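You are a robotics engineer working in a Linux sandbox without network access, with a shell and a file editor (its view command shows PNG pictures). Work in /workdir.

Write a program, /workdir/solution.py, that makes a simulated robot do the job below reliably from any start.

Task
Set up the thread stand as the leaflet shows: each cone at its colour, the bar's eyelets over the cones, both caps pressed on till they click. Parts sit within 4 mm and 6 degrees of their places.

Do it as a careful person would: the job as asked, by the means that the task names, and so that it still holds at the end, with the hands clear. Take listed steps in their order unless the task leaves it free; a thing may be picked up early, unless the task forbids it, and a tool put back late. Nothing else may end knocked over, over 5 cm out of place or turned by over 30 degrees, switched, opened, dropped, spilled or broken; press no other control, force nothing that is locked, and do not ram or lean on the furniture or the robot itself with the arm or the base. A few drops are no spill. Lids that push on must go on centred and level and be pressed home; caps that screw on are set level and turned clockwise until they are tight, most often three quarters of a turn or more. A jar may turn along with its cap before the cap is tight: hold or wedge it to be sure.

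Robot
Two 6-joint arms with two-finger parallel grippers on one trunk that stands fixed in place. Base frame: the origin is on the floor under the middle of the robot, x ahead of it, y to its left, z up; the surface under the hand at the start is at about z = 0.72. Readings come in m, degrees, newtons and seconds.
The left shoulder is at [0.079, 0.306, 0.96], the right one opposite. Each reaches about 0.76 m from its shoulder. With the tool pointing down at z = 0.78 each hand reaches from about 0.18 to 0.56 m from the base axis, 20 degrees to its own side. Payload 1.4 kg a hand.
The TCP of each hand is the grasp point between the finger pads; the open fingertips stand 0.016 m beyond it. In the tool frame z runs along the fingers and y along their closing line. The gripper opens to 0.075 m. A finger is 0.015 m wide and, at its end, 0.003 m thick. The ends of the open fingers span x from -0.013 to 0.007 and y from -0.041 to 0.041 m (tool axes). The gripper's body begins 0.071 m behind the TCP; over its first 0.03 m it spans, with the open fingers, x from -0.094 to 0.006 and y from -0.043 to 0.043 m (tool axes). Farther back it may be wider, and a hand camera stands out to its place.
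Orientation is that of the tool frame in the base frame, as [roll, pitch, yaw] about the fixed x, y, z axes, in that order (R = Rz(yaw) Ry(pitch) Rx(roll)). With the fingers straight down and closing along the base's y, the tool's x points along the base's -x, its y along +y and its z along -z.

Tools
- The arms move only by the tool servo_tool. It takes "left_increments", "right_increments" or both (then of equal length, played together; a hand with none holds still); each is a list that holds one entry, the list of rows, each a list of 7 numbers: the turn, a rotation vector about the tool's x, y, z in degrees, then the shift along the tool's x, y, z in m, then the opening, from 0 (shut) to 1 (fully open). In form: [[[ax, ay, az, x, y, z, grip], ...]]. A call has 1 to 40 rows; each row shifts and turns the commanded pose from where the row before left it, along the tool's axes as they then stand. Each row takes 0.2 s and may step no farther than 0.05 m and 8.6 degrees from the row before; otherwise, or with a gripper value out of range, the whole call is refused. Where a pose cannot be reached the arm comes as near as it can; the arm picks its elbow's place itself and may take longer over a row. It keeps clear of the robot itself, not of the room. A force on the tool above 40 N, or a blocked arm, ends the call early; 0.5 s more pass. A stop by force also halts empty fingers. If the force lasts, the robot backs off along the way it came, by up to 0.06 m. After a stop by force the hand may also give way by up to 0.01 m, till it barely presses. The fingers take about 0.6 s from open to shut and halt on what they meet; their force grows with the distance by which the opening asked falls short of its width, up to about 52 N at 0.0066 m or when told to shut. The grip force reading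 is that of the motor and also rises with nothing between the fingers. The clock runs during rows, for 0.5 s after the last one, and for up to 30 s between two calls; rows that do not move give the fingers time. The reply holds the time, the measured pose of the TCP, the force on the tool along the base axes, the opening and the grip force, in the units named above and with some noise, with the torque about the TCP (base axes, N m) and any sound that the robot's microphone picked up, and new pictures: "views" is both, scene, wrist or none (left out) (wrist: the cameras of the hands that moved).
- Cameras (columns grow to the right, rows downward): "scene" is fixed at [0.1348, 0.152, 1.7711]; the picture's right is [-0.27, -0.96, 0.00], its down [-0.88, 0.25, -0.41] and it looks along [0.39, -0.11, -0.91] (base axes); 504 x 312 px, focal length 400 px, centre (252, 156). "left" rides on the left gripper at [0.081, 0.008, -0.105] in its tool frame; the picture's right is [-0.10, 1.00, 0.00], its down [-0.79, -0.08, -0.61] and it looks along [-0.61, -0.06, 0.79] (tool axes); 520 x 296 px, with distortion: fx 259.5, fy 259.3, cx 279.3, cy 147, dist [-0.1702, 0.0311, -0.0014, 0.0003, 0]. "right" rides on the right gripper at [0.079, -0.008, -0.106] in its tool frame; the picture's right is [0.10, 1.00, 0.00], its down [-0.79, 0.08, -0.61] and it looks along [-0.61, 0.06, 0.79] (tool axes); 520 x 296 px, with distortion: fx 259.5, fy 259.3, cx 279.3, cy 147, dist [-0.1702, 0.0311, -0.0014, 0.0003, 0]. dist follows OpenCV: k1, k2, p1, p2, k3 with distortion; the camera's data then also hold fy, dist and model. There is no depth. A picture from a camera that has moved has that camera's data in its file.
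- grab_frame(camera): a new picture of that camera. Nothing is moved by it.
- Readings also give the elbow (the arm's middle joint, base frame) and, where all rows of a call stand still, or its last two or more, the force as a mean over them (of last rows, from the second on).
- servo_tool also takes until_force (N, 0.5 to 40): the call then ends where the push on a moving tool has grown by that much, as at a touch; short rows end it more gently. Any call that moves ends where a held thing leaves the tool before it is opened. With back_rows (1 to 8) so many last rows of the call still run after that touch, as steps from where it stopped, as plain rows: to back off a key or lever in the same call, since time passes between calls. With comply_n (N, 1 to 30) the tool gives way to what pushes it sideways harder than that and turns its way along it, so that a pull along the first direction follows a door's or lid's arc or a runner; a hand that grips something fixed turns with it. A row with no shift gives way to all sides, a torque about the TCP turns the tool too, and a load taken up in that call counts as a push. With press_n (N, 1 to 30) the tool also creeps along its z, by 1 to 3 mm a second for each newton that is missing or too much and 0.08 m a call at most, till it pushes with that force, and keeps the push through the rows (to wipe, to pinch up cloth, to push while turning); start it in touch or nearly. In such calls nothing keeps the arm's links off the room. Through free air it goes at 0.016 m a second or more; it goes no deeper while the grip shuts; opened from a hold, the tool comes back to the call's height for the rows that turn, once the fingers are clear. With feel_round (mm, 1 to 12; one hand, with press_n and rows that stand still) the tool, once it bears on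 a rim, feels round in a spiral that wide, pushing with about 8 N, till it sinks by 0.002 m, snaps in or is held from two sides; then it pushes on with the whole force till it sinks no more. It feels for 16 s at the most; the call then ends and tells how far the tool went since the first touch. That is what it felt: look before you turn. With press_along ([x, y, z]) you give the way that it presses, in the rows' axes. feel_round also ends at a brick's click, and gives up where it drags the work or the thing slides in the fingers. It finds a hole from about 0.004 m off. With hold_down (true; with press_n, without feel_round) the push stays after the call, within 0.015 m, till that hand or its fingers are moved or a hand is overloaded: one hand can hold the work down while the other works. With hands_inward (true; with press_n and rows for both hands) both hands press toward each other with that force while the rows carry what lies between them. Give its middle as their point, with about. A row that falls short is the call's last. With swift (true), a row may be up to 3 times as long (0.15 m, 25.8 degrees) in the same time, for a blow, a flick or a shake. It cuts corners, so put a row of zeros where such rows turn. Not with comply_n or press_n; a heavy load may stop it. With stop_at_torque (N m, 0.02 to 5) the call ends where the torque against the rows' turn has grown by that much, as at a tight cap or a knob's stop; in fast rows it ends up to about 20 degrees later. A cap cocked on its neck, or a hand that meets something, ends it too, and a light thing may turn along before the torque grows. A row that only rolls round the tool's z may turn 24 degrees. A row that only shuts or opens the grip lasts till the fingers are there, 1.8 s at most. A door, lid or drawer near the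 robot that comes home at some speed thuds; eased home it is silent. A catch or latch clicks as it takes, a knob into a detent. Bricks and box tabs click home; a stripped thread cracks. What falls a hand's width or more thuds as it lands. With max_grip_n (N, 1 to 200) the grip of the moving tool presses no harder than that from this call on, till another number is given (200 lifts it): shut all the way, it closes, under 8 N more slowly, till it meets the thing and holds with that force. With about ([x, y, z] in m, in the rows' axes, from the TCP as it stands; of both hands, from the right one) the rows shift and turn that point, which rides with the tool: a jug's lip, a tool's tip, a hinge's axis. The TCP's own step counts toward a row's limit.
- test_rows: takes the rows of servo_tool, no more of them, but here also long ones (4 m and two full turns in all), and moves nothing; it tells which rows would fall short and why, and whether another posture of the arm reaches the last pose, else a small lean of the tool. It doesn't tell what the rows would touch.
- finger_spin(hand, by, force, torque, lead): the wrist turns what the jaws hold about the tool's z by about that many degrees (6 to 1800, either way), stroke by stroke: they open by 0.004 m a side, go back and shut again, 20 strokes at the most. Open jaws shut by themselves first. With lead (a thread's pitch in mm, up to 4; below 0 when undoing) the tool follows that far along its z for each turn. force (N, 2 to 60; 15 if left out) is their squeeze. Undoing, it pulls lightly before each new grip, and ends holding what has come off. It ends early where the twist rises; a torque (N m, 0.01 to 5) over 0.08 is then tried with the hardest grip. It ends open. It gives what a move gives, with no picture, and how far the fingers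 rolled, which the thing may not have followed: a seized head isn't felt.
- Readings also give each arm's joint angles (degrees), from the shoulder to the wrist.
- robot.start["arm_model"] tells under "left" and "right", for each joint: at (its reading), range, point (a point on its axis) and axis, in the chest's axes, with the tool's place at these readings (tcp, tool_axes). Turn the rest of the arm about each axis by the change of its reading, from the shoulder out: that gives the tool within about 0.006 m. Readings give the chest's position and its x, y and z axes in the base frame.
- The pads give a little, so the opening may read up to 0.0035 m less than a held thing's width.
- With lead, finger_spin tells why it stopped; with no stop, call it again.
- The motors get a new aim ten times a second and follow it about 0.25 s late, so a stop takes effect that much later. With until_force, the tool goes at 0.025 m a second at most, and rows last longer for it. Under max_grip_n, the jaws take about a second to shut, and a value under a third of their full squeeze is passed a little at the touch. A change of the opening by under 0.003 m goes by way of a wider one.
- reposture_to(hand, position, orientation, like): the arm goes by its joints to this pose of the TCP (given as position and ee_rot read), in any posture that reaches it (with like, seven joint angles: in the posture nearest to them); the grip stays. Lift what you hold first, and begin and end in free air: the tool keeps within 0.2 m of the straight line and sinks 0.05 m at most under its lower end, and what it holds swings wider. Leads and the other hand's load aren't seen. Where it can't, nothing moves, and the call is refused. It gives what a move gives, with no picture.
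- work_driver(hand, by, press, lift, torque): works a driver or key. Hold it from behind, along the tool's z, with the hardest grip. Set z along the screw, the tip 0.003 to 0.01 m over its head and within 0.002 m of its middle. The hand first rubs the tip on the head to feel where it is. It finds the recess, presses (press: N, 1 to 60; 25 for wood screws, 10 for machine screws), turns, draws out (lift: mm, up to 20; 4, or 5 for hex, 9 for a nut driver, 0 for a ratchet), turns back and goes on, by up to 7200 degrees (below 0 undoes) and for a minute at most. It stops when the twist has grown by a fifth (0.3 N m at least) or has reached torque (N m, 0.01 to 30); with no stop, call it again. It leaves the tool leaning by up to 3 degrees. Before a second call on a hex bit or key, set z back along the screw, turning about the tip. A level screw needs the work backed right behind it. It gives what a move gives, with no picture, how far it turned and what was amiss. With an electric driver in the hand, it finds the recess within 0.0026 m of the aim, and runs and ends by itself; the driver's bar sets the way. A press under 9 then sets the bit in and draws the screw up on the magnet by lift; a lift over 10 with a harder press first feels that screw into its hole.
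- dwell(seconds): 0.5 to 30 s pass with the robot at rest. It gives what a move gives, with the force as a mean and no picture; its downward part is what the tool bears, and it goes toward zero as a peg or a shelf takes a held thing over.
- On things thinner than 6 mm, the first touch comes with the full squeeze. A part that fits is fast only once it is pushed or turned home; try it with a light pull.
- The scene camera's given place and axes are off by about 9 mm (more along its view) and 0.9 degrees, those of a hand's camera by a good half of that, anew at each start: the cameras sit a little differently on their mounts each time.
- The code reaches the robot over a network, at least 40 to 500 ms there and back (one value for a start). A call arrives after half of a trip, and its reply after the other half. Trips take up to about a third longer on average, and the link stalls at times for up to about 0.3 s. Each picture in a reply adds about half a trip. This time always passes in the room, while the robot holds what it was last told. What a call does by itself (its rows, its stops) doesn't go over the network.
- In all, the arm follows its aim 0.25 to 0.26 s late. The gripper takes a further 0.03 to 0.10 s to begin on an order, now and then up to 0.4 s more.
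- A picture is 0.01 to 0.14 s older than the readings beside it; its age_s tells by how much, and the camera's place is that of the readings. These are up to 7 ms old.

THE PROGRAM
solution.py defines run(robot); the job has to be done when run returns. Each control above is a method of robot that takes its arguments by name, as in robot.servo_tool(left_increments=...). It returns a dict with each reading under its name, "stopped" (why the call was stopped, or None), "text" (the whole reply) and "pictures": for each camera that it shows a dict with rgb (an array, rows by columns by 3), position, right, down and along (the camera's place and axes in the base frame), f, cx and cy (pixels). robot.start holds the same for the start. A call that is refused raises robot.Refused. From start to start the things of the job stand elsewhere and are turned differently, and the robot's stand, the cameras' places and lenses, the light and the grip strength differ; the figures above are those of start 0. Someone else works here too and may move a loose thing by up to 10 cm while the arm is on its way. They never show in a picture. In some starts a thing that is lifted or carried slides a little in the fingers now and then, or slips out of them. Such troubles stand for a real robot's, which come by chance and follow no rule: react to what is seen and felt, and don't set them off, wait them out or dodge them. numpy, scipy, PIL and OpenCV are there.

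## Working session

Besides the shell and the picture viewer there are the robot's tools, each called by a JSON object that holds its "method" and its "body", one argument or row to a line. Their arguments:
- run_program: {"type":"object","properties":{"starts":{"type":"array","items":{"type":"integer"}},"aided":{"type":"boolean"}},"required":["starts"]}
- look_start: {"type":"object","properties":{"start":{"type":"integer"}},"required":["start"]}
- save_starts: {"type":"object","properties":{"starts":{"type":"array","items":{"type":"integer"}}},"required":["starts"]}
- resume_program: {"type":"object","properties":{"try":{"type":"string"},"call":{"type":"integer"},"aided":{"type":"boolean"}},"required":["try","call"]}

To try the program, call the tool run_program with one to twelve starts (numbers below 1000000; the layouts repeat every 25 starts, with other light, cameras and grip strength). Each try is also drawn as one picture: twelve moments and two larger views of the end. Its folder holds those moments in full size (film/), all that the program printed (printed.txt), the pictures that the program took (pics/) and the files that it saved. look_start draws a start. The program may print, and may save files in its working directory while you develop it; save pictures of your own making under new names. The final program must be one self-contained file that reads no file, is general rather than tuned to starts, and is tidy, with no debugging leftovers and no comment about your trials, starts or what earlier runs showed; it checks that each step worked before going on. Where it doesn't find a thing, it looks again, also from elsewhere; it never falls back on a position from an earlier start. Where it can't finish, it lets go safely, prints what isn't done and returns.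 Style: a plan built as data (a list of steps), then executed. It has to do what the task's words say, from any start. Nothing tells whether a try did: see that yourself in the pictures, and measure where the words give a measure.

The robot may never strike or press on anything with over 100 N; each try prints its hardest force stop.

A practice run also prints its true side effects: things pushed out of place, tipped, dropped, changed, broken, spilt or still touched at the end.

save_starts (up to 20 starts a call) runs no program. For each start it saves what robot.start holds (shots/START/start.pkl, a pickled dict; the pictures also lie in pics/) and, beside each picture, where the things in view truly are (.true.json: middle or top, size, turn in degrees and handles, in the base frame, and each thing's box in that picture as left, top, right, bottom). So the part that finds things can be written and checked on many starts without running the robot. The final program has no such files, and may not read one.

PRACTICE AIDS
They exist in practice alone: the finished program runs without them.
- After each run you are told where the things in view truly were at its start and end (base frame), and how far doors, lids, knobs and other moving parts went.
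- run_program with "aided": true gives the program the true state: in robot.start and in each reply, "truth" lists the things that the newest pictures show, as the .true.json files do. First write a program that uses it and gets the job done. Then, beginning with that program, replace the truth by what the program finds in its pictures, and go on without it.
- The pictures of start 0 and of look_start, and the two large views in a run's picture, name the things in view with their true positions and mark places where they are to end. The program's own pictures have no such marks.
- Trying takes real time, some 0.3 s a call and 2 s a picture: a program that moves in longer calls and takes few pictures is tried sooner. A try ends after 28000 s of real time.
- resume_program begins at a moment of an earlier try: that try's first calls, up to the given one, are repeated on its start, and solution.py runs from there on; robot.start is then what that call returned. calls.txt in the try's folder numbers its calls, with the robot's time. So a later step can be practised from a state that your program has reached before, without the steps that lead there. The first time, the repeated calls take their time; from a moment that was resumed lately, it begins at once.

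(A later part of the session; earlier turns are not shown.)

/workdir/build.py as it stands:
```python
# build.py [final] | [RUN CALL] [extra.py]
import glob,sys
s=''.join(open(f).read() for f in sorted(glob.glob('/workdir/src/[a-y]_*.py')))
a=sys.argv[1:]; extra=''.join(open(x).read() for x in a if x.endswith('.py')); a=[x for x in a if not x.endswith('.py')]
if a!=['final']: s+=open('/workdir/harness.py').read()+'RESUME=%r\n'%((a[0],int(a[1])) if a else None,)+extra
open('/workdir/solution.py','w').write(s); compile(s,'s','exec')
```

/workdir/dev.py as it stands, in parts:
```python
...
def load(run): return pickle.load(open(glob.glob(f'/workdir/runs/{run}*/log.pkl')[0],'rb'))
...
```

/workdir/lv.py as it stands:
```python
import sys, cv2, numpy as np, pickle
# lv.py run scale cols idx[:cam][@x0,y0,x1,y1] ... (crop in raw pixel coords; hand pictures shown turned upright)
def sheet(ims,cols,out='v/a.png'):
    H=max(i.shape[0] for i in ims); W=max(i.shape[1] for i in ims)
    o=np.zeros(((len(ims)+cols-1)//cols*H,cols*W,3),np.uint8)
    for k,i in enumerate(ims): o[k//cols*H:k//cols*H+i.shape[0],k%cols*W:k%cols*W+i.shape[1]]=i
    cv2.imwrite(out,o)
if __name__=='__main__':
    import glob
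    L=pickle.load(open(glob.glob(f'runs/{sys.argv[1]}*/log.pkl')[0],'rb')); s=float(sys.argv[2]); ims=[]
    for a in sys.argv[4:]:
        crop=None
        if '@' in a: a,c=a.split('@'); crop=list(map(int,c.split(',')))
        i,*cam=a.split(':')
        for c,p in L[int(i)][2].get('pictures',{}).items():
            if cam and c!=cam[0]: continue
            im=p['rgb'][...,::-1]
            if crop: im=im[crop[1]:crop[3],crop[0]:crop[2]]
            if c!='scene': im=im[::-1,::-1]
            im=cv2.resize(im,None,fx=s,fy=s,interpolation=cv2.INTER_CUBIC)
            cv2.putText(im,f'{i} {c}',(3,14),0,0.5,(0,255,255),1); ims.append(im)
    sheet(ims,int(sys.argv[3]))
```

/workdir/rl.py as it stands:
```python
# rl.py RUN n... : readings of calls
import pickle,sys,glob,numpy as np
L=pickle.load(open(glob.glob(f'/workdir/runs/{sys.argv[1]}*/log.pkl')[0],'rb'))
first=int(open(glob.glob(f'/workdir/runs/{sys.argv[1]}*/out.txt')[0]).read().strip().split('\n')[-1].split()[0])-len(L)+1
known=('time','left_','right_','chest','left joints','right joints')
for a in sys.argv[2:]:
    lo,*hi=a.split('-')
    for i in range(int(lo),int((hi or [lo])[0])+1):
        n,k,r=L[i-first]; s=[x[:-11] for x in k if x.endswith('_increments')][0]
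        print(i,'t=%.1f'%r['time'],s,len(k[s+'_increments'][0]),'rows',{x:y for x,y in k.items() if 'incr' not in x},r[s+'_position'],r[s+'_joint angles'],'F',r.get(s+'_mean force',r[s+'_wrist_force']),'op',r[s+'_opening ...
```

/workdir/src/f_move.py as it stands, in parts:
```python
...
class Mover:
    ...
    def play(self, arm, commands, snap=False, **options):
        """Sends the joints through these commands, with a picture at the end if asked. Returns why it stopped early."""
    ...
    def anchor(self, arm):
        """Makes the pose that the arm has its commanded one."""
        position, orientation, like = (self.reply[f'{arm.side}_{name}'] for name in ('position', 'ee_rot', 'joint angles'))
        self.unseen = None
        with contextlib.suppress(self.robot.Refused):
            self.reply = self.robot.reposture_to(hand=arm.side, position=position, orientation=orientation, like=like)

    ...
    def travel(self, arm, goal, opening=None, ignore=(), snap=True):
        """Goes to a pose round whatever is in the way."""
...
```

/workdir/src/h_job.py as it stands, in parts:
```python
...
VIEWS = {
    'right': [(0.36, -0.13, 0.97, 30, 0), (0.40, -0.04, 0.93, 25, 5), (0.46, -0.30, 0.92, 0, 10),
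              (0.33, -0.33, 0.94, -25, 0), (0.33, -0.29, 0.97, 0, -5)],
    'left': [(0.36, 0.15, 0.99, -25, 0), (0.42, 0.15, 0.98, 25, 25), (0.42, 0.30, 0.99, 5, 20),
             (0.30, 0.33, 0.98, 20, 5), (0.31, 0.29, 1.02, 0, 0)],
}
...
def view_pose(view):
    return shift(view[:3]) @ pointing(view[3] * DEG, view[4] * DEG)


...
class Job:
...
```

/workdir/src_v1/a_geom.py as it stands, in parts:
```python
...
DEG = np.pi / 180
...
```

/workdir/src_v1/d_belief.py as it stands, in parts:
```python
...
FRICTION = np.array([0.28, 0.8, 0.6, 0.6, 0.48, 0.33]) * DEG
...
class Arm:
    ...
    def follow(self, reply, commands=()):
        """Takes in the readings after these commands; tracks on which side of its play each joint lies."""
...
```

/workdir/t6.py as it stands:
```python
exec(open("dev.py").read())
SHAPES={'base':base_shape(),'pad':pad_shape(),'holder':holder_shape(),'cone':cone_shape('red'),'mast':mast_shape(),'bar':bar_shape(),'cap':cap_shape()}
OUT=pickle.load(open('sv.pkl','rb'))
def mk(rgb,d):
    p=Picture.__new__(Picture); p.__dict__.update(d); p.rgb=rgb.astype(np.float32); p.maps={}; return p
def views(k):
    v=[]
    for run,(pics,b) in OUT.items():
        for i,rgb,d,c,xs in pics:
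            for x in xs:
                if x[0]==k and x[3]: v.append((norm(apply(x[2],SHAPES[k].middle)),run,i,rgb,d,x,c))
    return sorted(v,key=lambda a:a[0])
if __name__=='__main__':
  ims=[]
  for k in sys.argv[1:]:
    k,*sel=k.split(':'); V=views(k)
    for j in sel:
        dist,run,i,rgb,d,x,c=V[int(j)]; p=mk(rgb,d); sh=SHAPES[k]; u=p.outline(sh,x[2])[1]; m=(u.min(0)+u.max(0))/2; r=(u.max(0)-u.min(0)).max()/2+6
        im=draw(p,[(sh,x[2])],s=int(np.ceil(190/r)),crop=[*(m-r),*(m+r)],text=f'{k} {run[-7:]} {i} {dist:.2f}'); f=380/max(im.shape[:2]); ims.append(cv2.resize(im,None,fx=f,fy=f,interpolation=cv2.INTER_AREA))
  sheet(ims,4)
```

```bash
cd /workdir; cat runs/014_start26/out.txt | grep -v CHECKPOINT | cut -c1-150 | head -190
```

```text
1 view (0.36, -0.13, 0.97, 30, 0) ['pad', 'blue cone', 'red cone', 'rack', 'cap']
2 view (0.4, -0.04, 0.93, 25, 5) ['pad', 'blue cone', 'red cone', 'rack', 'cap']
3 view (0.46, -0.3, 0.92, 0, 10) ['pad', 'blue cone', 'red cone', 'rack', 'cap']
4 view (0.33, -0.33, 0.94, -25, 0) ['blue cone', 'red cone', 'rack']
5 view (0.33, -0.29, 0.97, 0, -5) ['blue cone', 'red cone', 'rack']
6 view (0.36, 0.15, 0.99, -25, 0) []
7 view (0.42, 0.15, 0.98, 25, 25) []
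8 view (0.42, 0.3, 0.99, 5, 20) []
9 view (0.3, 0.33, 0.98, 20, 5) []
10 view (0.31, 0.29, 1.02, 0, 0) []
10 == ('pad', 0) True right (0, 0, 7.8) score 2.48 tilt 25 [ 0.49 -0.3   0.72] az 0 44
12 grasp off [-0.42  0.57 -0.11]
13 opening 50.0
15 held True [-4.22 -0.    1.16 -1.02 -0.56  0.07]
16 aim [-0.67  0.87  1.45] 0.3 deg
17 held True [-4.36  0.02  1.31 -1.01  0.06  0.04]
17 engage [  0.18  -0.51 -11.33]
18 lower [-0.98 -0.06  0.96]
20 seated True [-0.2   0.09 -0.7  -0.03  0.07  0.  ]
20 == ('pad', 1) True right (0, 0, 7.8) score 2.59 tilt 10 [ 0.33 -0.38  0.72] az -16 38
22 grasp off [-4.69  0.6  -1.73]
23 grasp off [ 0.37  0.61 -0.53]
24 opening 50.6
26 held True [ 0.68 -0.05  1.29  0.07 -0.63  0.02]
27 aim [ 0.74 -0.27 -3.25] 0.5 deg
28 held True [ 0.59 -0.04  1.4   0.14 -0.49  0.01]
28 engage [ -1.18  -0.51 -11.11]
29 lower [ 0.68 -0.07  0.55]
31 seated True [ 0.05 -0.12  0.17  0.12 -0.23 -0.  ]
31 == ('pad', 2) True right (0, 0, 7.8) score 2.60 tilt 10 [ 0.41 -0.43  0.72] az -21 30
33 grasp off [-1.6  -0.37 -1.41]
34 opening 49.0
36 held True [ 1.19 -0.25  1.6  -1.17 -0.21  0.37]
37 aim [-0.83 -2.94 -2.32] 0.7 deg
38 aim [0.53 2.28 0.95] 0.1 deg
39 aim [-0.58  0.42 -3.12] 0.3 deg
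40 held True [ 1.09 -0.27  1.76 -1.26 -0.13  0.38]
40 engage [ 0.24 -0.37 -8.49]
41 lower [-0.78  0.92  1.49]
43 seated True [-0.23  0.64 -0.33 -0.12  0.09 -0.  ]
43 == ('pad', 3) True right (0, 0, 7.8) score 2.60 tilt 10 [ 0.32 -0.28  0.72] az 3 21
45 grasp off [-4.37  1.6  -2.38]
46 grasp off [ 0.6  -0.02 -0.03]
47 opening 50.7
49 held True [-0.87 -0.25  0.77 -0.78 -0.66 -0.07]
50 aim [ 0.61 -0.46 -0.85] 0.3 deg
51 held True [-0.96 -0.25  0.71 -0.86 -0.19 -0.06]
51 engage [ -1.01   0.54 -11.66]
52 lower [-0.94 -0.35  0.64]
54 seated True [-0.33  0.19 -0.85 -0.11  0.25 -0.  ]
54 == ('holder', 0) True right (0, 0, 17) score 2.68 tilt 25 [ 0.49 -0.37  0.72] az -10 44
56 grasp off [ 2.52 -1.98  0.89]
57 grasp off [2.06 2.81 1.22]
58 grasp off [-1.79 -2.19 -0.09]
59 grasp off [ 0.23  1.57 -0.35]
60 opening 25.0
62 held True [-3.45 -0.03  0.85 -1.08 -0.11  0.43]
63 aim [ 0.68 -0.71 -0.8 ] 0.2 deg
64 held True [-3.42 -0.02  0.84 -0.92 -0.3   0.35]
64 engage [ -0.54  -0.82 -13.56]
65 lower [-1.02 -0.11  0.28]
67 seated True [-0.07  0.42 -0.83 -0.22  0.13 -0.  ]
67 == ('holder', 1) True right (0, 0, 17) score 2.79 tilt 25 [ 0.5  -0.23  0.72] az 9 38
69 grasp off [3.31 1.79 1.35]
70 grasp off [-0.85 -0.49  0.24]
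71 opening 24.5
73 held True [-1.85  0.08  0.08 -0.18 -0.05 -0.28]
74 aim [-1.27 -0.55 -2.59] 0.2 deg
75 held True [-1.76  0.09  0.02 -0.18 -0.36 -0.28]
75 engage [ -0.32  -1.13 -11.12]
76 lower [-0.81  0.35  0.64]
78 seated True [-0.04  0.56 -0.41  0.03 -0.01  0.  ]
78 == ('holder', 2) True right (0, 0, 17) score 2.80 tilt 25 [ 0.62 -0.31  0.72] az -1 30
80 grasp off [4.82 0.92 3.78]
81 grasp off [2.95 0.26 2.14]
82 grasp off [ 0.59 -1.51  1.65]
83 opening 24.9
85 held True [-3.83  0.11  0.69 -0.21 -0.77  0.18]
86 aim [ 1.01 -1.05 -0.87] 0.4 deg
87 held True [-3.8   0.12  0.59 -0.22 -0.16  0.19]
87 engage [ -1.37  -0.14 -11.4 ]
88 lower [-0.34 -0.86  0.52]
90 seated True [ 0.02 -0.05 -0.66  0.14  0.22 -0.  ]
90 == ('holder', 3) True right (0, 0, 17) score 2.77 tilt 30 [ 0.65 -0.37  0.72] az -7 21
92 grasp off [ 1.97 -0.39  2.75]
93 grasp off [3.76 1.34 2.02]
94 grasp off [ 3.17 -1.64  1.89]
95 grasp off [1.06 1.3  0.62]
96 opening 24.9
98 held True [-5.03 -0.09  1.94  0.38 -0.27 -0.26]
99 aim [-1.02  0.43 -0.64] 0.4 deg
100 held True [-5.16 -0.1   2.11  0.36  0.21 -0.25]
100 engage [ 0.31  0.26 -6.57]
101 lower [-0.93 -0.46 -0.33]
103 seated True [ 0.05  0.26 -0.95  0.3  -0.23 -0.  ]
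103 == ('cone', 3) True left (0, 0, 60) score 2.39 tilt 35 [0.49 0.29 0.72] az -17 -56
106 grasp off [ 0.69 -0.54  0.73]
107 opening 42.8
109 held True [-1.5   0.07  1.03 -0.08 -0.4  -0.11]
110 aim [-1.59  1.11 -2.94] 0.6 deg
111 held True [-1.51  0.08  1.04 -0.09 -0.09 -0.04]
111 engage [ 2.07  1.01 -9.2 ]
112 lower [-0.81 -0.73  0.66]
114 seated True [ 0.19 -0.84 -0.7  -0.06  0.36 -0.  ]
114 == ('cone', 2) True left (0, 0, 60) score 2.69 tilt 25 [0.35 0.19 0.72] az -20 -43
116 grasp off [-0.49  0.02 -1.09]
117 opening 41.9
119 held True [ 1.95 -0.08  1.57  0.19 -0.66  0.16]
120 aim [ 1.66  0.9  -1.04] 0.4 deg
121 held True [ 2.16 -0.07  1.27  0.19  0.06  0.16]
121 engage [-0.34 -1.73 -9.93]
122 lower [-1.16  0.17  0.43]
124 seated True [-0.68 -0.94 -0.26 -0.03  0.15 -0.  ]
124 == ('cone', 1) True left (0, 0, 60) score 2.79 tilt 25 [0.35 0.28 0.72] az -4 -36
126 grasp off [-3.   -0.96 -2.49]
127 grasp off [0.62 0.41 0.63]
128 opening 40.800000000000004
130 held True [-0.19  0.05 -0.16  0.03 -0.84 -0.05]
131 aim [ 0.81  2.94 -5.56] 0.5 deg
132 aim [-0.81 -3.    2.07] 0.1 deg
133 held True [-0.01  0.07 -0.43  0.04 -0.19 -0.05]
133 engage [ 1.61  1.35 -7.7 ]
134 lower [0.31 0.23 0.16]
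136 seated True [-0.19  0.44 -0.42 -0.05  0.12 -0.  ]
136 == ('cone', 0) True left (0, 0, 60) score 2.80 tilt 25 [0.49 0.18 0.72] az -16 -29
138 grasp off [ 2.51 -1.56  1.95]
139 grasp off [0.07 0.64 0.13]
140 opening 42.99999999999999
142 held True [ 0.25  0.05  0.89 -0.16 -0.58 -0.03]
143 aim [ 0.55  2.05 -1.21] 0.3 deg
144 held True [ 0.33  0.04  0.76 -0.13 -0.02 -0.05]
144 engage [ 0.64 -1.95 -9.72]
145 lower [0.65 1.11 0.52]
147 seated True [ 0.1   0.89 -0.45 -0.07  0.15  0.  ]
147 == ('mast', 0) True left (0, 0, 148) score 2.80 tilt 50 [0.58 0.31 0.72] az 1 -29
149 grasp off [-0.06  1.35  0.37]
150 opening 12.8
152 held True [-0.6  -0.02  0.65  0.11  0.15  0.1 ]
153 aim [-0.3   0.84 -1.41] 0.0 deg
154 held True [-0.73 -0.04  0.77  0.13 -0.39  0.08]
154 engage [-1.16 -0.22 -9.54]
155 lower [-0.25  0.61  0.21]
157 seated True [-0.08 -0.22 -0.05 -0.08 -0.29 -0.  ]
157 == ('mast', 1) True left (0, 0, 148) score 2.72 tilt 50 [0.58 0.24 0.72] az -7 -41
159 grasp off [-0.07 -1.24 -1.96]
160 opening 12.8
162 held True [-0.02 -0.03  0.98  0.26 -0.41  0.07]
163 aim [ 2.32  1.3  -1.44] 0.1 deg
164 aim [-1.38 -0.45 -3.43] 0.3 deg
165 aim [-1.12 -0.35 -0.53] 0.3 deg
166 held True [-0.12 -0.03  0.98  0.22 -0.16  0.11]
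166 engage [ 1.01 -0.81 -0.95]
167 held True [-0.18 -0.03  1.05  0.22 -0.12  0.11]
167 engage [ 0.15 -0.23 -0.97]
168 aim [0.17 0.83 0.01] 0.4 deg
169 held True [-0.23 -0.04  1.13  0.23 -0.61  0.1 ]
169 engage [-1.26  0.76 -9.59]
170 lower [-1.03  0.89  0.09]
172 seated True [-0.02 -0.2  -0.26 -0.04  0.18  0.  ]
172 == ('bar', 0) True right (0, 0, 8.5) score 2.65 tilt 45 [0.37 0.02 0.72] az -0 1
175 grasp off [1.55 1.38 0.92]
176 opening 21.2
178 held True [-2.61 -0.07  0.18 -0.27 -0.08  0.04]
179 aim [1.45 1.17 3.74] 0.4 deg
180 aim [-0.9  -0.88 -4.88] 0.5 deg
181 held True [-2.59 -0.08  0.15 -0.31 -0.31  0.1 ]
181 engage [ 0.06  1.02 -8.25]
182 lower [ 2.06 -0.2   1.58]
184 seated True [ 0.15  0.01  0.18  0.19 -0.52  0.06]
184 == ('cap', 0) True right (0, 0, 10) score 2.62 tilt 35 [ 0.49 -0.45  0.72] az -19 37
186 grasp off [ 0.89 -0.54 -0.26]
187 opening 18.8
189 held True [-1.62  0.04  1.26  0.09 -0.17 -0.11]
190 aim [-0.67 -0.63 -7.1 ] 0.8 deg
191 held True [-1.73  0.05  1.38  0.22 -0.   -0.18]
191 engage [ 0.9  -0.12 -4.73]
192 held True [-1.83  0.07  1.5   0.23  0.34 -0.19]
192 engage [ 0.91  0.25 -6.66]
193 TEXT heard: snap
193 lower [0.57 0.79 1.18]
194 press 10 [513.4   44.35 906.22] [-0.1, -0.3, 11.8]
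195 press 16 [512.35  43.41 903.74] [-4.1, -1.7, 16.4]
196 STOPPED stopped in row 6 (right hand): the arm was blocked; the commanded pose is now the measured one
196 press 22 [515.92  46.58 910.49] [1.3, 1.8, 4.2]
199 seated True [-0.06  0.32  1.   -0.07 -0.03 -0.  ]
199 == ('cap', 1) True right (0, 0, 10) score 2.70 tilt 25 [ 0.42 -0.35  0.72] az -8 23
201 grasp off [-5.82 -2.19 -0.1 ]
202 grasp off [-6.71 -0.87  0.6 ]
203 grasp off [-1.19 -0.7  -0.21]
204 opening 18.9
```

```bash
cd /workdir; python rl.py 014_start29 172-174; ls runs/014_start29/film; cat ck.py ov.py dev.py t12.py
```

```text
172 t=578.3 right 2 rows {'max_grip_n': 200, 'views': 'none'} [0.3904, -0.0381, 0.741] [43.3, 37.9, 0.0, 119.8, -8.5, 110.2, 31.1] F [-3.8, -2.51, 2.63] op 0.0017 55.1 []
173 t=580.8 right 9 rows {'views': 'none'} [0.3904, -0.0405, 0.7693] [43.0, 32.7, 0.0, 119.6, -3.0, 109.9, 30.9] F [0.2, 0.6, -3.4] op 0.0017 54.8 []
174 t=583.5 right 21 rows {'views': 'wrist'} [0.4113, -0.0331, 0.847] [41.8, 24.8, 0.0, 110.1, 13.3, 109.7, 30.7] F [2.1, 2.5, -0.8] op 0.0 42.6 ['stopped in row 10 (right hand): the held thing left the tool; the commanded pose is now the measured one']
00_0s.png
01_43s.png
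02_80s.png
03_103s.png
04_131s.png
05_167s.png
06_208s.png
07_260s.png
08_328s.png
09_389s.png
10_491s.png
11_584s.png
exec(open("/workdir/dev.py").read())
class _U(pickle.Unpickler):
    def persistent_load(s, i): return None if i == 'robot' else globals()[i[6:]]
def ck(run,n): return _U(open(glob.glob(f'/workdir/runs/{run}*/ck/{n}.pkl')[0],'rb')).load()
# ov.py RUN scale cols n[@x0,y0,x1,y1] ... : pictures with the believed outlines (green ok, red miss, blue unknown)
exec(open("/workdir/dev.py").read())
def views(run): return pickle.load(open(glob.glob(f'/workdir/runs/{run}*/views.pkl')[0],'rb'))
def vpic(v):
    p=Picture(v['data']); p.mask_gripper(inverse(v['mount']),v['opening']); back=inverse(v['camera'])
    T=[(SHAPES[k],back@P,1.5*MM) for k,P,*_ in v['things']]
    return p,[(k,T[i][1],[t for j,t in enumerate(T) if j!=i],ok,held,seat) for i,(k,P,ok,held,seat) in enumerate(v['things']) if k not in FIXTURES]
if __name__=='__main__':
    V=views(sys.argv[1]); ims=[]
    for a in sys.argv[4:]:
        n,*c=a.split('@'); v=[v for v in V if v['n']<=int(n)][-1]; p,I=vpic(v); crop=None
        if c: x0,y0,x1,y1=map(int,c[0].split(',')); crop=(520-x1,296-y1,520-x0,296-y0)
        ims.append(draw(p,[(SHAPES[k],T,bl,{True:(0,255,0),False:(0,0,255),None:(255,128,0)}[ok]) for k,T,bl,ok,*_ in I],float(sys.argv[2]),crop,f"{v['n']} {v['side']}"))
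    sheet(ims,int(sys.argv[3]))
import glob,pickle,json,sys,os,time
for _f in sorted(glob.glob('/workdir/src/[a-y]_*.py')): exec(compile(open(_f).read(),_f,'exec'))
np.set_printoptions(suppress=True,linewidth=170,precision=2)
from lv import sheet
U=np.array([1e3]*3+[1/DEG]*3)
def load(run): return pickle.load(open(glob.glob(f'/workdir/runs/{run}*/log.pkl')[0],'rb'))
def draw(pic,items,s=2,crop=None,text=''):
    im=cv2.resize(pic.rgb.astype(np.uint8)[...,::-1],None,fx=s,fy=s,interpolation=cv2.INTER_CUBIC)
    for shape,T,*o in items:
        col=o[1] if len(o)>1 else (0,255,0)
        for u in pic.outline(shape,T,o[0] if o else ())[1]: cv2.circle(im,tuple(np.round(((u+.5)*s-.5)*8).astype(int)),6,col,-1,cv2.LINE_AA,3)
    if crop is not None:
        x0,y0,x1,y1=[int(max(0,c*s)) for c in crop]; im=im[y0:y1,x0:x1]
    im=np.ascontiguousarray(im[::-1,::-1]); cv2.putText(im,text,(3,14),0,0.5,(0,255,255),1); return im
exec(open("dev.py").read())
for run in sys.argv[1:]:
    L=load(run); R=type('R',(),{'start':L[0][2]}); J=Job(R); S=J.scene; A={a.side:a for a in S.arms}
    for i in [4,5,3,1,2,6,10,11,9,7,8,12]:
        r=L[i][2]; h=list(r['pictures'])[0]; a=A[h]; a.q=a.joints_in(L[i-1][2]); a.follow(r); S.see(a,r['pictures'][h],hunt=WANTED)
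    for a in S.arms: a.q=a.joints_for(view_pose(REST[a.side]))[0]; a.refresh()
    print(run,place_of(S.base.pose))
    for stage in PLAN:
        while steps:=[s for s in stage if (s.part,s.index) not in J.seated]:
            t0=time.time()
            try: step,direct,c,t=J.choose(steps)
            except Mishap as e:
                print('  FAIL',steps[0],[place_of(t.pose) for t in S.loose(J.kind_for(steps[0]))]); step=steps[0]; direct=True; t=(S.loose(J.kind_for(step)) or [S.add(J.kind_for(step),None,np.eye(4),spread(0,0))])[0]
            else: print('  ',step.part,step.index,'D' if direct else 'RELAY',c.arm.side,c.grip.point if step.part in('bar','mast') else '','%.2f tilt %.0f az %.0f %.0f  %.1fs'%(c.score,np.arccos(-c.hold[2,2])/DEG,heading(c.pick)/DEG,heading(c.put)/DEG,time.time()-t0),'' if direct else place_of(c.put),end=';')
            if direct: t.parent,t.local=J.carrier(step); t.seat=step; J.seated[step.part,step.index]=t
            else: t.local=c.put
        print()
```

```bash
cd /workdir; cat > x1.py <<'EOF'

def _work(self):
    m=self.mover; robot=m.robot
    def tour(arm,tag):
        lags=[]
        for view in VIEWS[arm.side]+VIEWS[arm.side][-2::-1]:
            arm.lead=np.array([-FRICTION,FRICTION])
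            m.travel(arm,view_pose(view),snap=False)
            lags.append(arm.command-arm.q)
        lags=np.array(lags)/DEG
        print(tag,arm.side,'mean lag',lags.mean(0),'mid',(lags.max(0)+lags.min(0))/2)
    for arm in self.scene.arms:
        tour(arm,'plain')
        for k in range(2):
            q0=arm.q.copy(); m.anchor(arm); print(m.reply['time'],[l for l in m.reply['text'].split('\n') if not l.startswith(('left_','right_','chest','time'))])
            arm.follow(m.reply); print('moved',(arm.q-q0)/DEG); arm.command=q0
            tour(arm,'anchored')
        print(m.play(arm,[arm.q+np.array([0,0.2,-0.2,0,0,0])],until_force=0.5))
        tour(arm,'after stop')
        q0=arm.q.copy(); m.anchor(arm); arm.follow(m.reply); arm.command=q0
        tour(arm,'anchored')
        m.travel(arm,arm.rest[6],snap=False)
Job.work=_work
EOF
python build.py x1.py
```

```text
(no output)
```

{"method": "run_program", "body": {
  "starts": [26]
}}

```text
start 26: the program ran to its end; ended at 281 s after 100 calls; force stops 0; side effects: none; picture: runs/015_start26/film.png
truly, at the start (base frame, m): cone pad middle [0.314, -0.283, 0.724], turned -165.0 degrees; cone holder middle [0.61, -0.313, 0.735], turned -153.0 degrees; thread cone middle [0.489, 0.179, 0.767], turned 3.0 degrees; cone pad middle [0.317, -0.376, 0.724], turned 67.0 degrees; cone holder middle [0.641, -0.376, 0.735], turned -126.0 degrees; thread cone middle [0.35, 0.283, 0.767], turned -146.0 degrees; cone pad middle [0.482, -0.297, 0.724], turned -25.0 degrees; cone holder middle [0.49, -0.229, 0.735], turned -144.0 degrees; thread cone middle [0.353, 0.197, 0.767], turned 22.0 degrees; cone pad middle [0.4, -0.43, 0.724], turned 18.0 degrees; cone holder middle [0.485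, -0.375, 0.735], turned 111.0 degrees; thread cone middle [0.497, 0.289, 0.767], turned 177.0 degrees; mast middle [0.582, 0.309, 0.817], turned 3.0 degrees; mast middle [0.586, 0.238, 0.817], turned 3.0 degrees; guide bar middle [0.343, 0.024, 0.726], turned -91.0 degrees; mast cap middle [0.413, -0.351, 0.728], turned -166.0 degrees
truly, at the end (base frame, m): cone pad middle [0.314, -0.283, 0.724], turned -165.0 degrees; cone holder middle [0.61, -0.313, 0.735], turned -153.0 degrees; thread cone middle [0.489, 0.179, 0.767], turned 3.0 degrees; cone pad middle [0.317, -0.376, 0.724], turned 67.0 degrees; cone holder middle [0.641, -0.376, 0.735], turned -126.0 degrees; thread cone middle [0.35, 0.283, 0.767], turned -146.0 degrees; cone pad middle [0.482, -0.297, 0.724], turned -25.0 degrees; cone holder middle [0.49, -0.229, 0.735], turned -144.0 degrees; thread cone middle [0.353, 0.197, 0.767], turned 22.0 degrees; cone pad middle [0.4, -0.43, 0.724], turned 18.0 degrees; cone holder middle [0.485, -0.375, 0.735], turned 111.0 degrees; thread cone middle [0.497, 0.289, 0.767], turned 177.0 degrees; mast middle [0.582, 0.309, 0.817], turned 3.0 degrees; mast middle [0.586, 0.238, 0.817], turned 3.0 degrees; guide bar middle [0.343, 0.024, 0.726], turned -91.0 degrees; mast cap middle [0.413, -0.351, 0.728], turned -166.0 degrees
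plain right mean lag [-0.06  0.15 -0.26  0.15 -0.   -0.02] mid [-0.09  0.19 -0.34  0.06 -0.04 -0.13]
28.6 []
moved [ 0.05  0.07 -0.02 -0.02  0.01  0.02]
anchored right mean lag [-0.04 -0.01  0.01 -0.03 -0.12 -0.1 ] mid [-0.07 -0.09 -0.11 -0.12 -0.1  -0.07]
55.5 []
moved [ 0.08  0.03  0.04 -0.18  0.11  0.09]
anchored right mean lag [-0.   -0.25  0.09 -0.13  0.02 -0.02] mid [-0.04 -0.12  0.11 -0.1   0.1   0.03]
stopped in row 1 (right hand): the force on the tool changed by as much as was asked; the commanded pose now lies on the row's line, as far along as the tool got
after stop right mean lag [ 0.13 -0.48  0.39 -0.45  0.31  0.22] mid [ 0.13 -0.25  0.21 -0.48  0.37  0.18]
anchored right mean lag [-0.06 -0.09 -0.13  0.03 -0.04 -0.04] mid [-0.11  0.04 -0.37  0.06 -0.09 -0.05]
plain left mean lag [-0.19  0.03 -0.16  0.12 -0.04 -0.12] mid [-0.08  0.04 -0.05  0.07 -0.09 -0.15]
167.8 []
moved [ 0.06 -0.03  0.01 -0.07 -0.11 -0.02]
anchored left mean lag [ 0.05 -0.27  0.11 -0.04  0.06  0.05] mid [ 0.03 -0.29  0.07 -0.15  0.01  0.02]
195.5 []
moved [ 0.   -0.02 -0.01 -0.08 -0.15 -0.1 ]
anchored left mean lag [ 0.12 -0.2   0.07 -0.11  0.11  0.21] mid [ 0.04 -0.14 -0.11 -0.02  0.01  0.16]
stopped in row 1 (left hand): the force on the tool changed by as much as was asked; the commanded pose now lies on the row's line, as far along as the tool got
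after stop left mean lag [ 0.06 -0.39  0.15 -0.69 -0.35 -0.3 ] mid [ 0.05 -0.26  0.18 -0.65 -0.41 -0.43]
anchored left mean lag [-0.01 -0.06 -0.28  0.09 -0.07 -0.02] mid [ 0.04 -0.04 -0.24  0.17 -0.08 -0.03]
```

```bash
cd /workdir; cp -r src src_v2; python - <<'EOF'
import pickle
L=pickle.load(open('runs/014_start26/log.pkl','rb'))
print([k for k in L[193][2]]); print(L[193][2]['text'][-300:])
EOF
cat sub.py; cat t11.py | head -40; ls shots | head -40; ls runs
```

```text
['stopped', 'text', 'time', 'left_position', 'left_ee_rot', 'left_wrist_force', 'left_ft_torque', 'left_opening', 'left_gripper_force', 'left_joint angles', 'left_elbow', 'right_position', 'right_ee_rot', 'right_wrist_force', 'right_ft_torque', 'right_opening', 'right_gripper_force', 'right_joint angles', 'right_elbow', "right joints allow a turn about the tool's z of", 'chest position', 'chest axes', 'heard']
r_force: 58.8
right_joint angles: [37.1, 46.4, 0.0, 54.9, 42.7, 88.9, -2.0]
right_elbow: [0.2274, -0.173, 1.1405]
right joints allow a turn about the tool's z of: [120.0, -120.0]
chest position: [-0.0001, 0.0, 0.9599]
chest axes: [[1.0, 0.0, 0.0001], [0.0, 1.0, 0.0], [-0.0001, 0.0, 1.0]]
heard: snap
def sub(f,a,b):
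    s=open('/workdir/src/'+f).read(); assert s.count(a)==1,(f,a,s.count(a)); open('/workdir/src/'+f,'w').write(s.replace(a,b))
exec(open("shfit.py").read()); __name__='x'; exec(open("t6.py").read())
def rack(w,l,h,hole=8):
    s=Shape(); s.box((-w,-l,0),(w,l,h)); s.rectangle(-w,w,-l,l,h,(8,24))
    for a in (-1,1):
        s.line((a*w,-l,0),(a*w,l,0),24,faces=[(a,0,0),-UP],sharp=False); s.line((-w,a*l,0),(w,a*l,0),8,faces=[(0,a,0),-UP],sharp=False)
        for b in (-1,1): s.line((a*w,b*l,0),(a*w,b*l,h),7,faces=[(a,0,0),(0,b,0)])
    return s.done()
V=[]
for run,(pics,b) in OUT.items():
    M={}
    for i,rgb,d,c,xs in pics:
        for x in xs:
            if x[0]=='mast': M[x[1]]=place_of(c@x[2])
    a,b=M.values(); T=shift((*(a+b)[:2]/2,TABLE))@turn(Z,bearing(b-a)+np.pi/2)
    for i,rgb,d,c,xs in pics:
        p=mk(rgb,d); bl=[(SHAPES[x[0]],x[2],2*MM) for x in xs if x[0] in('cone','mast')]
        if len(p.outline(rack(22,60,36),inverse(c)@T,bl)[0])>70 and norm(place_of(inverse(c)@T))<.42: V.append((p,inverse(c)@T,bl))
best=max(itertools.product((18,20,22,24,26),(52,55,58,61,64,67),(28,31,34,37,40)),key=lambda g:(lambda s:sum(p.edge_scores(s,T,T[None],2,bl)[0] for p,T,bl in V))(rack(*g)))
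print(best); g=shfit(rack,best,V,free=spread(np.array([1,1,.2]),np.array([.1,.1,.7])))
ims=[]
for p,T,bl in V[::3][:6]:
    u=p.outline(rack(*g),T)[1]; m=(u.min(0)+u.max(0))/2; ims.append(draw(p,[(rack(*g),T,bl)],s=3,crop=[*(m-(75,50)),*(m+(75,50))]))
sheet(ims,3)
F=[]
for run,(pics,b) in OUT.items():
    M={}
    for i,rgb,d,c,xs in pics:
        for x in xs:
            if x[0]=='mast': M[x[1]]=place_of(c@x[2])
    a_,b_=M.values(); T=shift((*(a_+b_)[:2]/2,TABLE))@turn(Z,bearing(b_-a_)+np.pi/2)
    for i,rgb,d,c,xs in pics:
        p=mk(rgb,d); bl=[(SHAPES[x[0]],x[2],2*MM) for x in xs if x[0] in('cone','mast')]
        cam=type('C',(),{'pose':c})
        if not Scene.find_tint(None,p,cam,b): continue
        X_=apply(inverse(c)@T,np.array([(x,y,22) for x in (-14,14) for y in (-50,-15,15,50)])*MM); r,cc,ok=p.cells(p.pixels(X_)); ok&=p.unblocked(X_,bl); F+=list((p.features()[r,cc]-p.tint)[ok])
print(len(F),np.percentile(F,[5,25,50,75,95],axis=0).T)
0
1
10
11
12
13
14
15
16
17
18
19
2
20
21
22
23
24
3
4
5
6
7
8
9
002_start1
004_start14
005_start14
005_start39
006_start14
007_start14
008_start0
009_start13
009_start19
009_start4
009_start7
009_start8
009_start9
010_start25
011_start25
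012_start25
013_start25
014_start26
014_start29
015_start26
```

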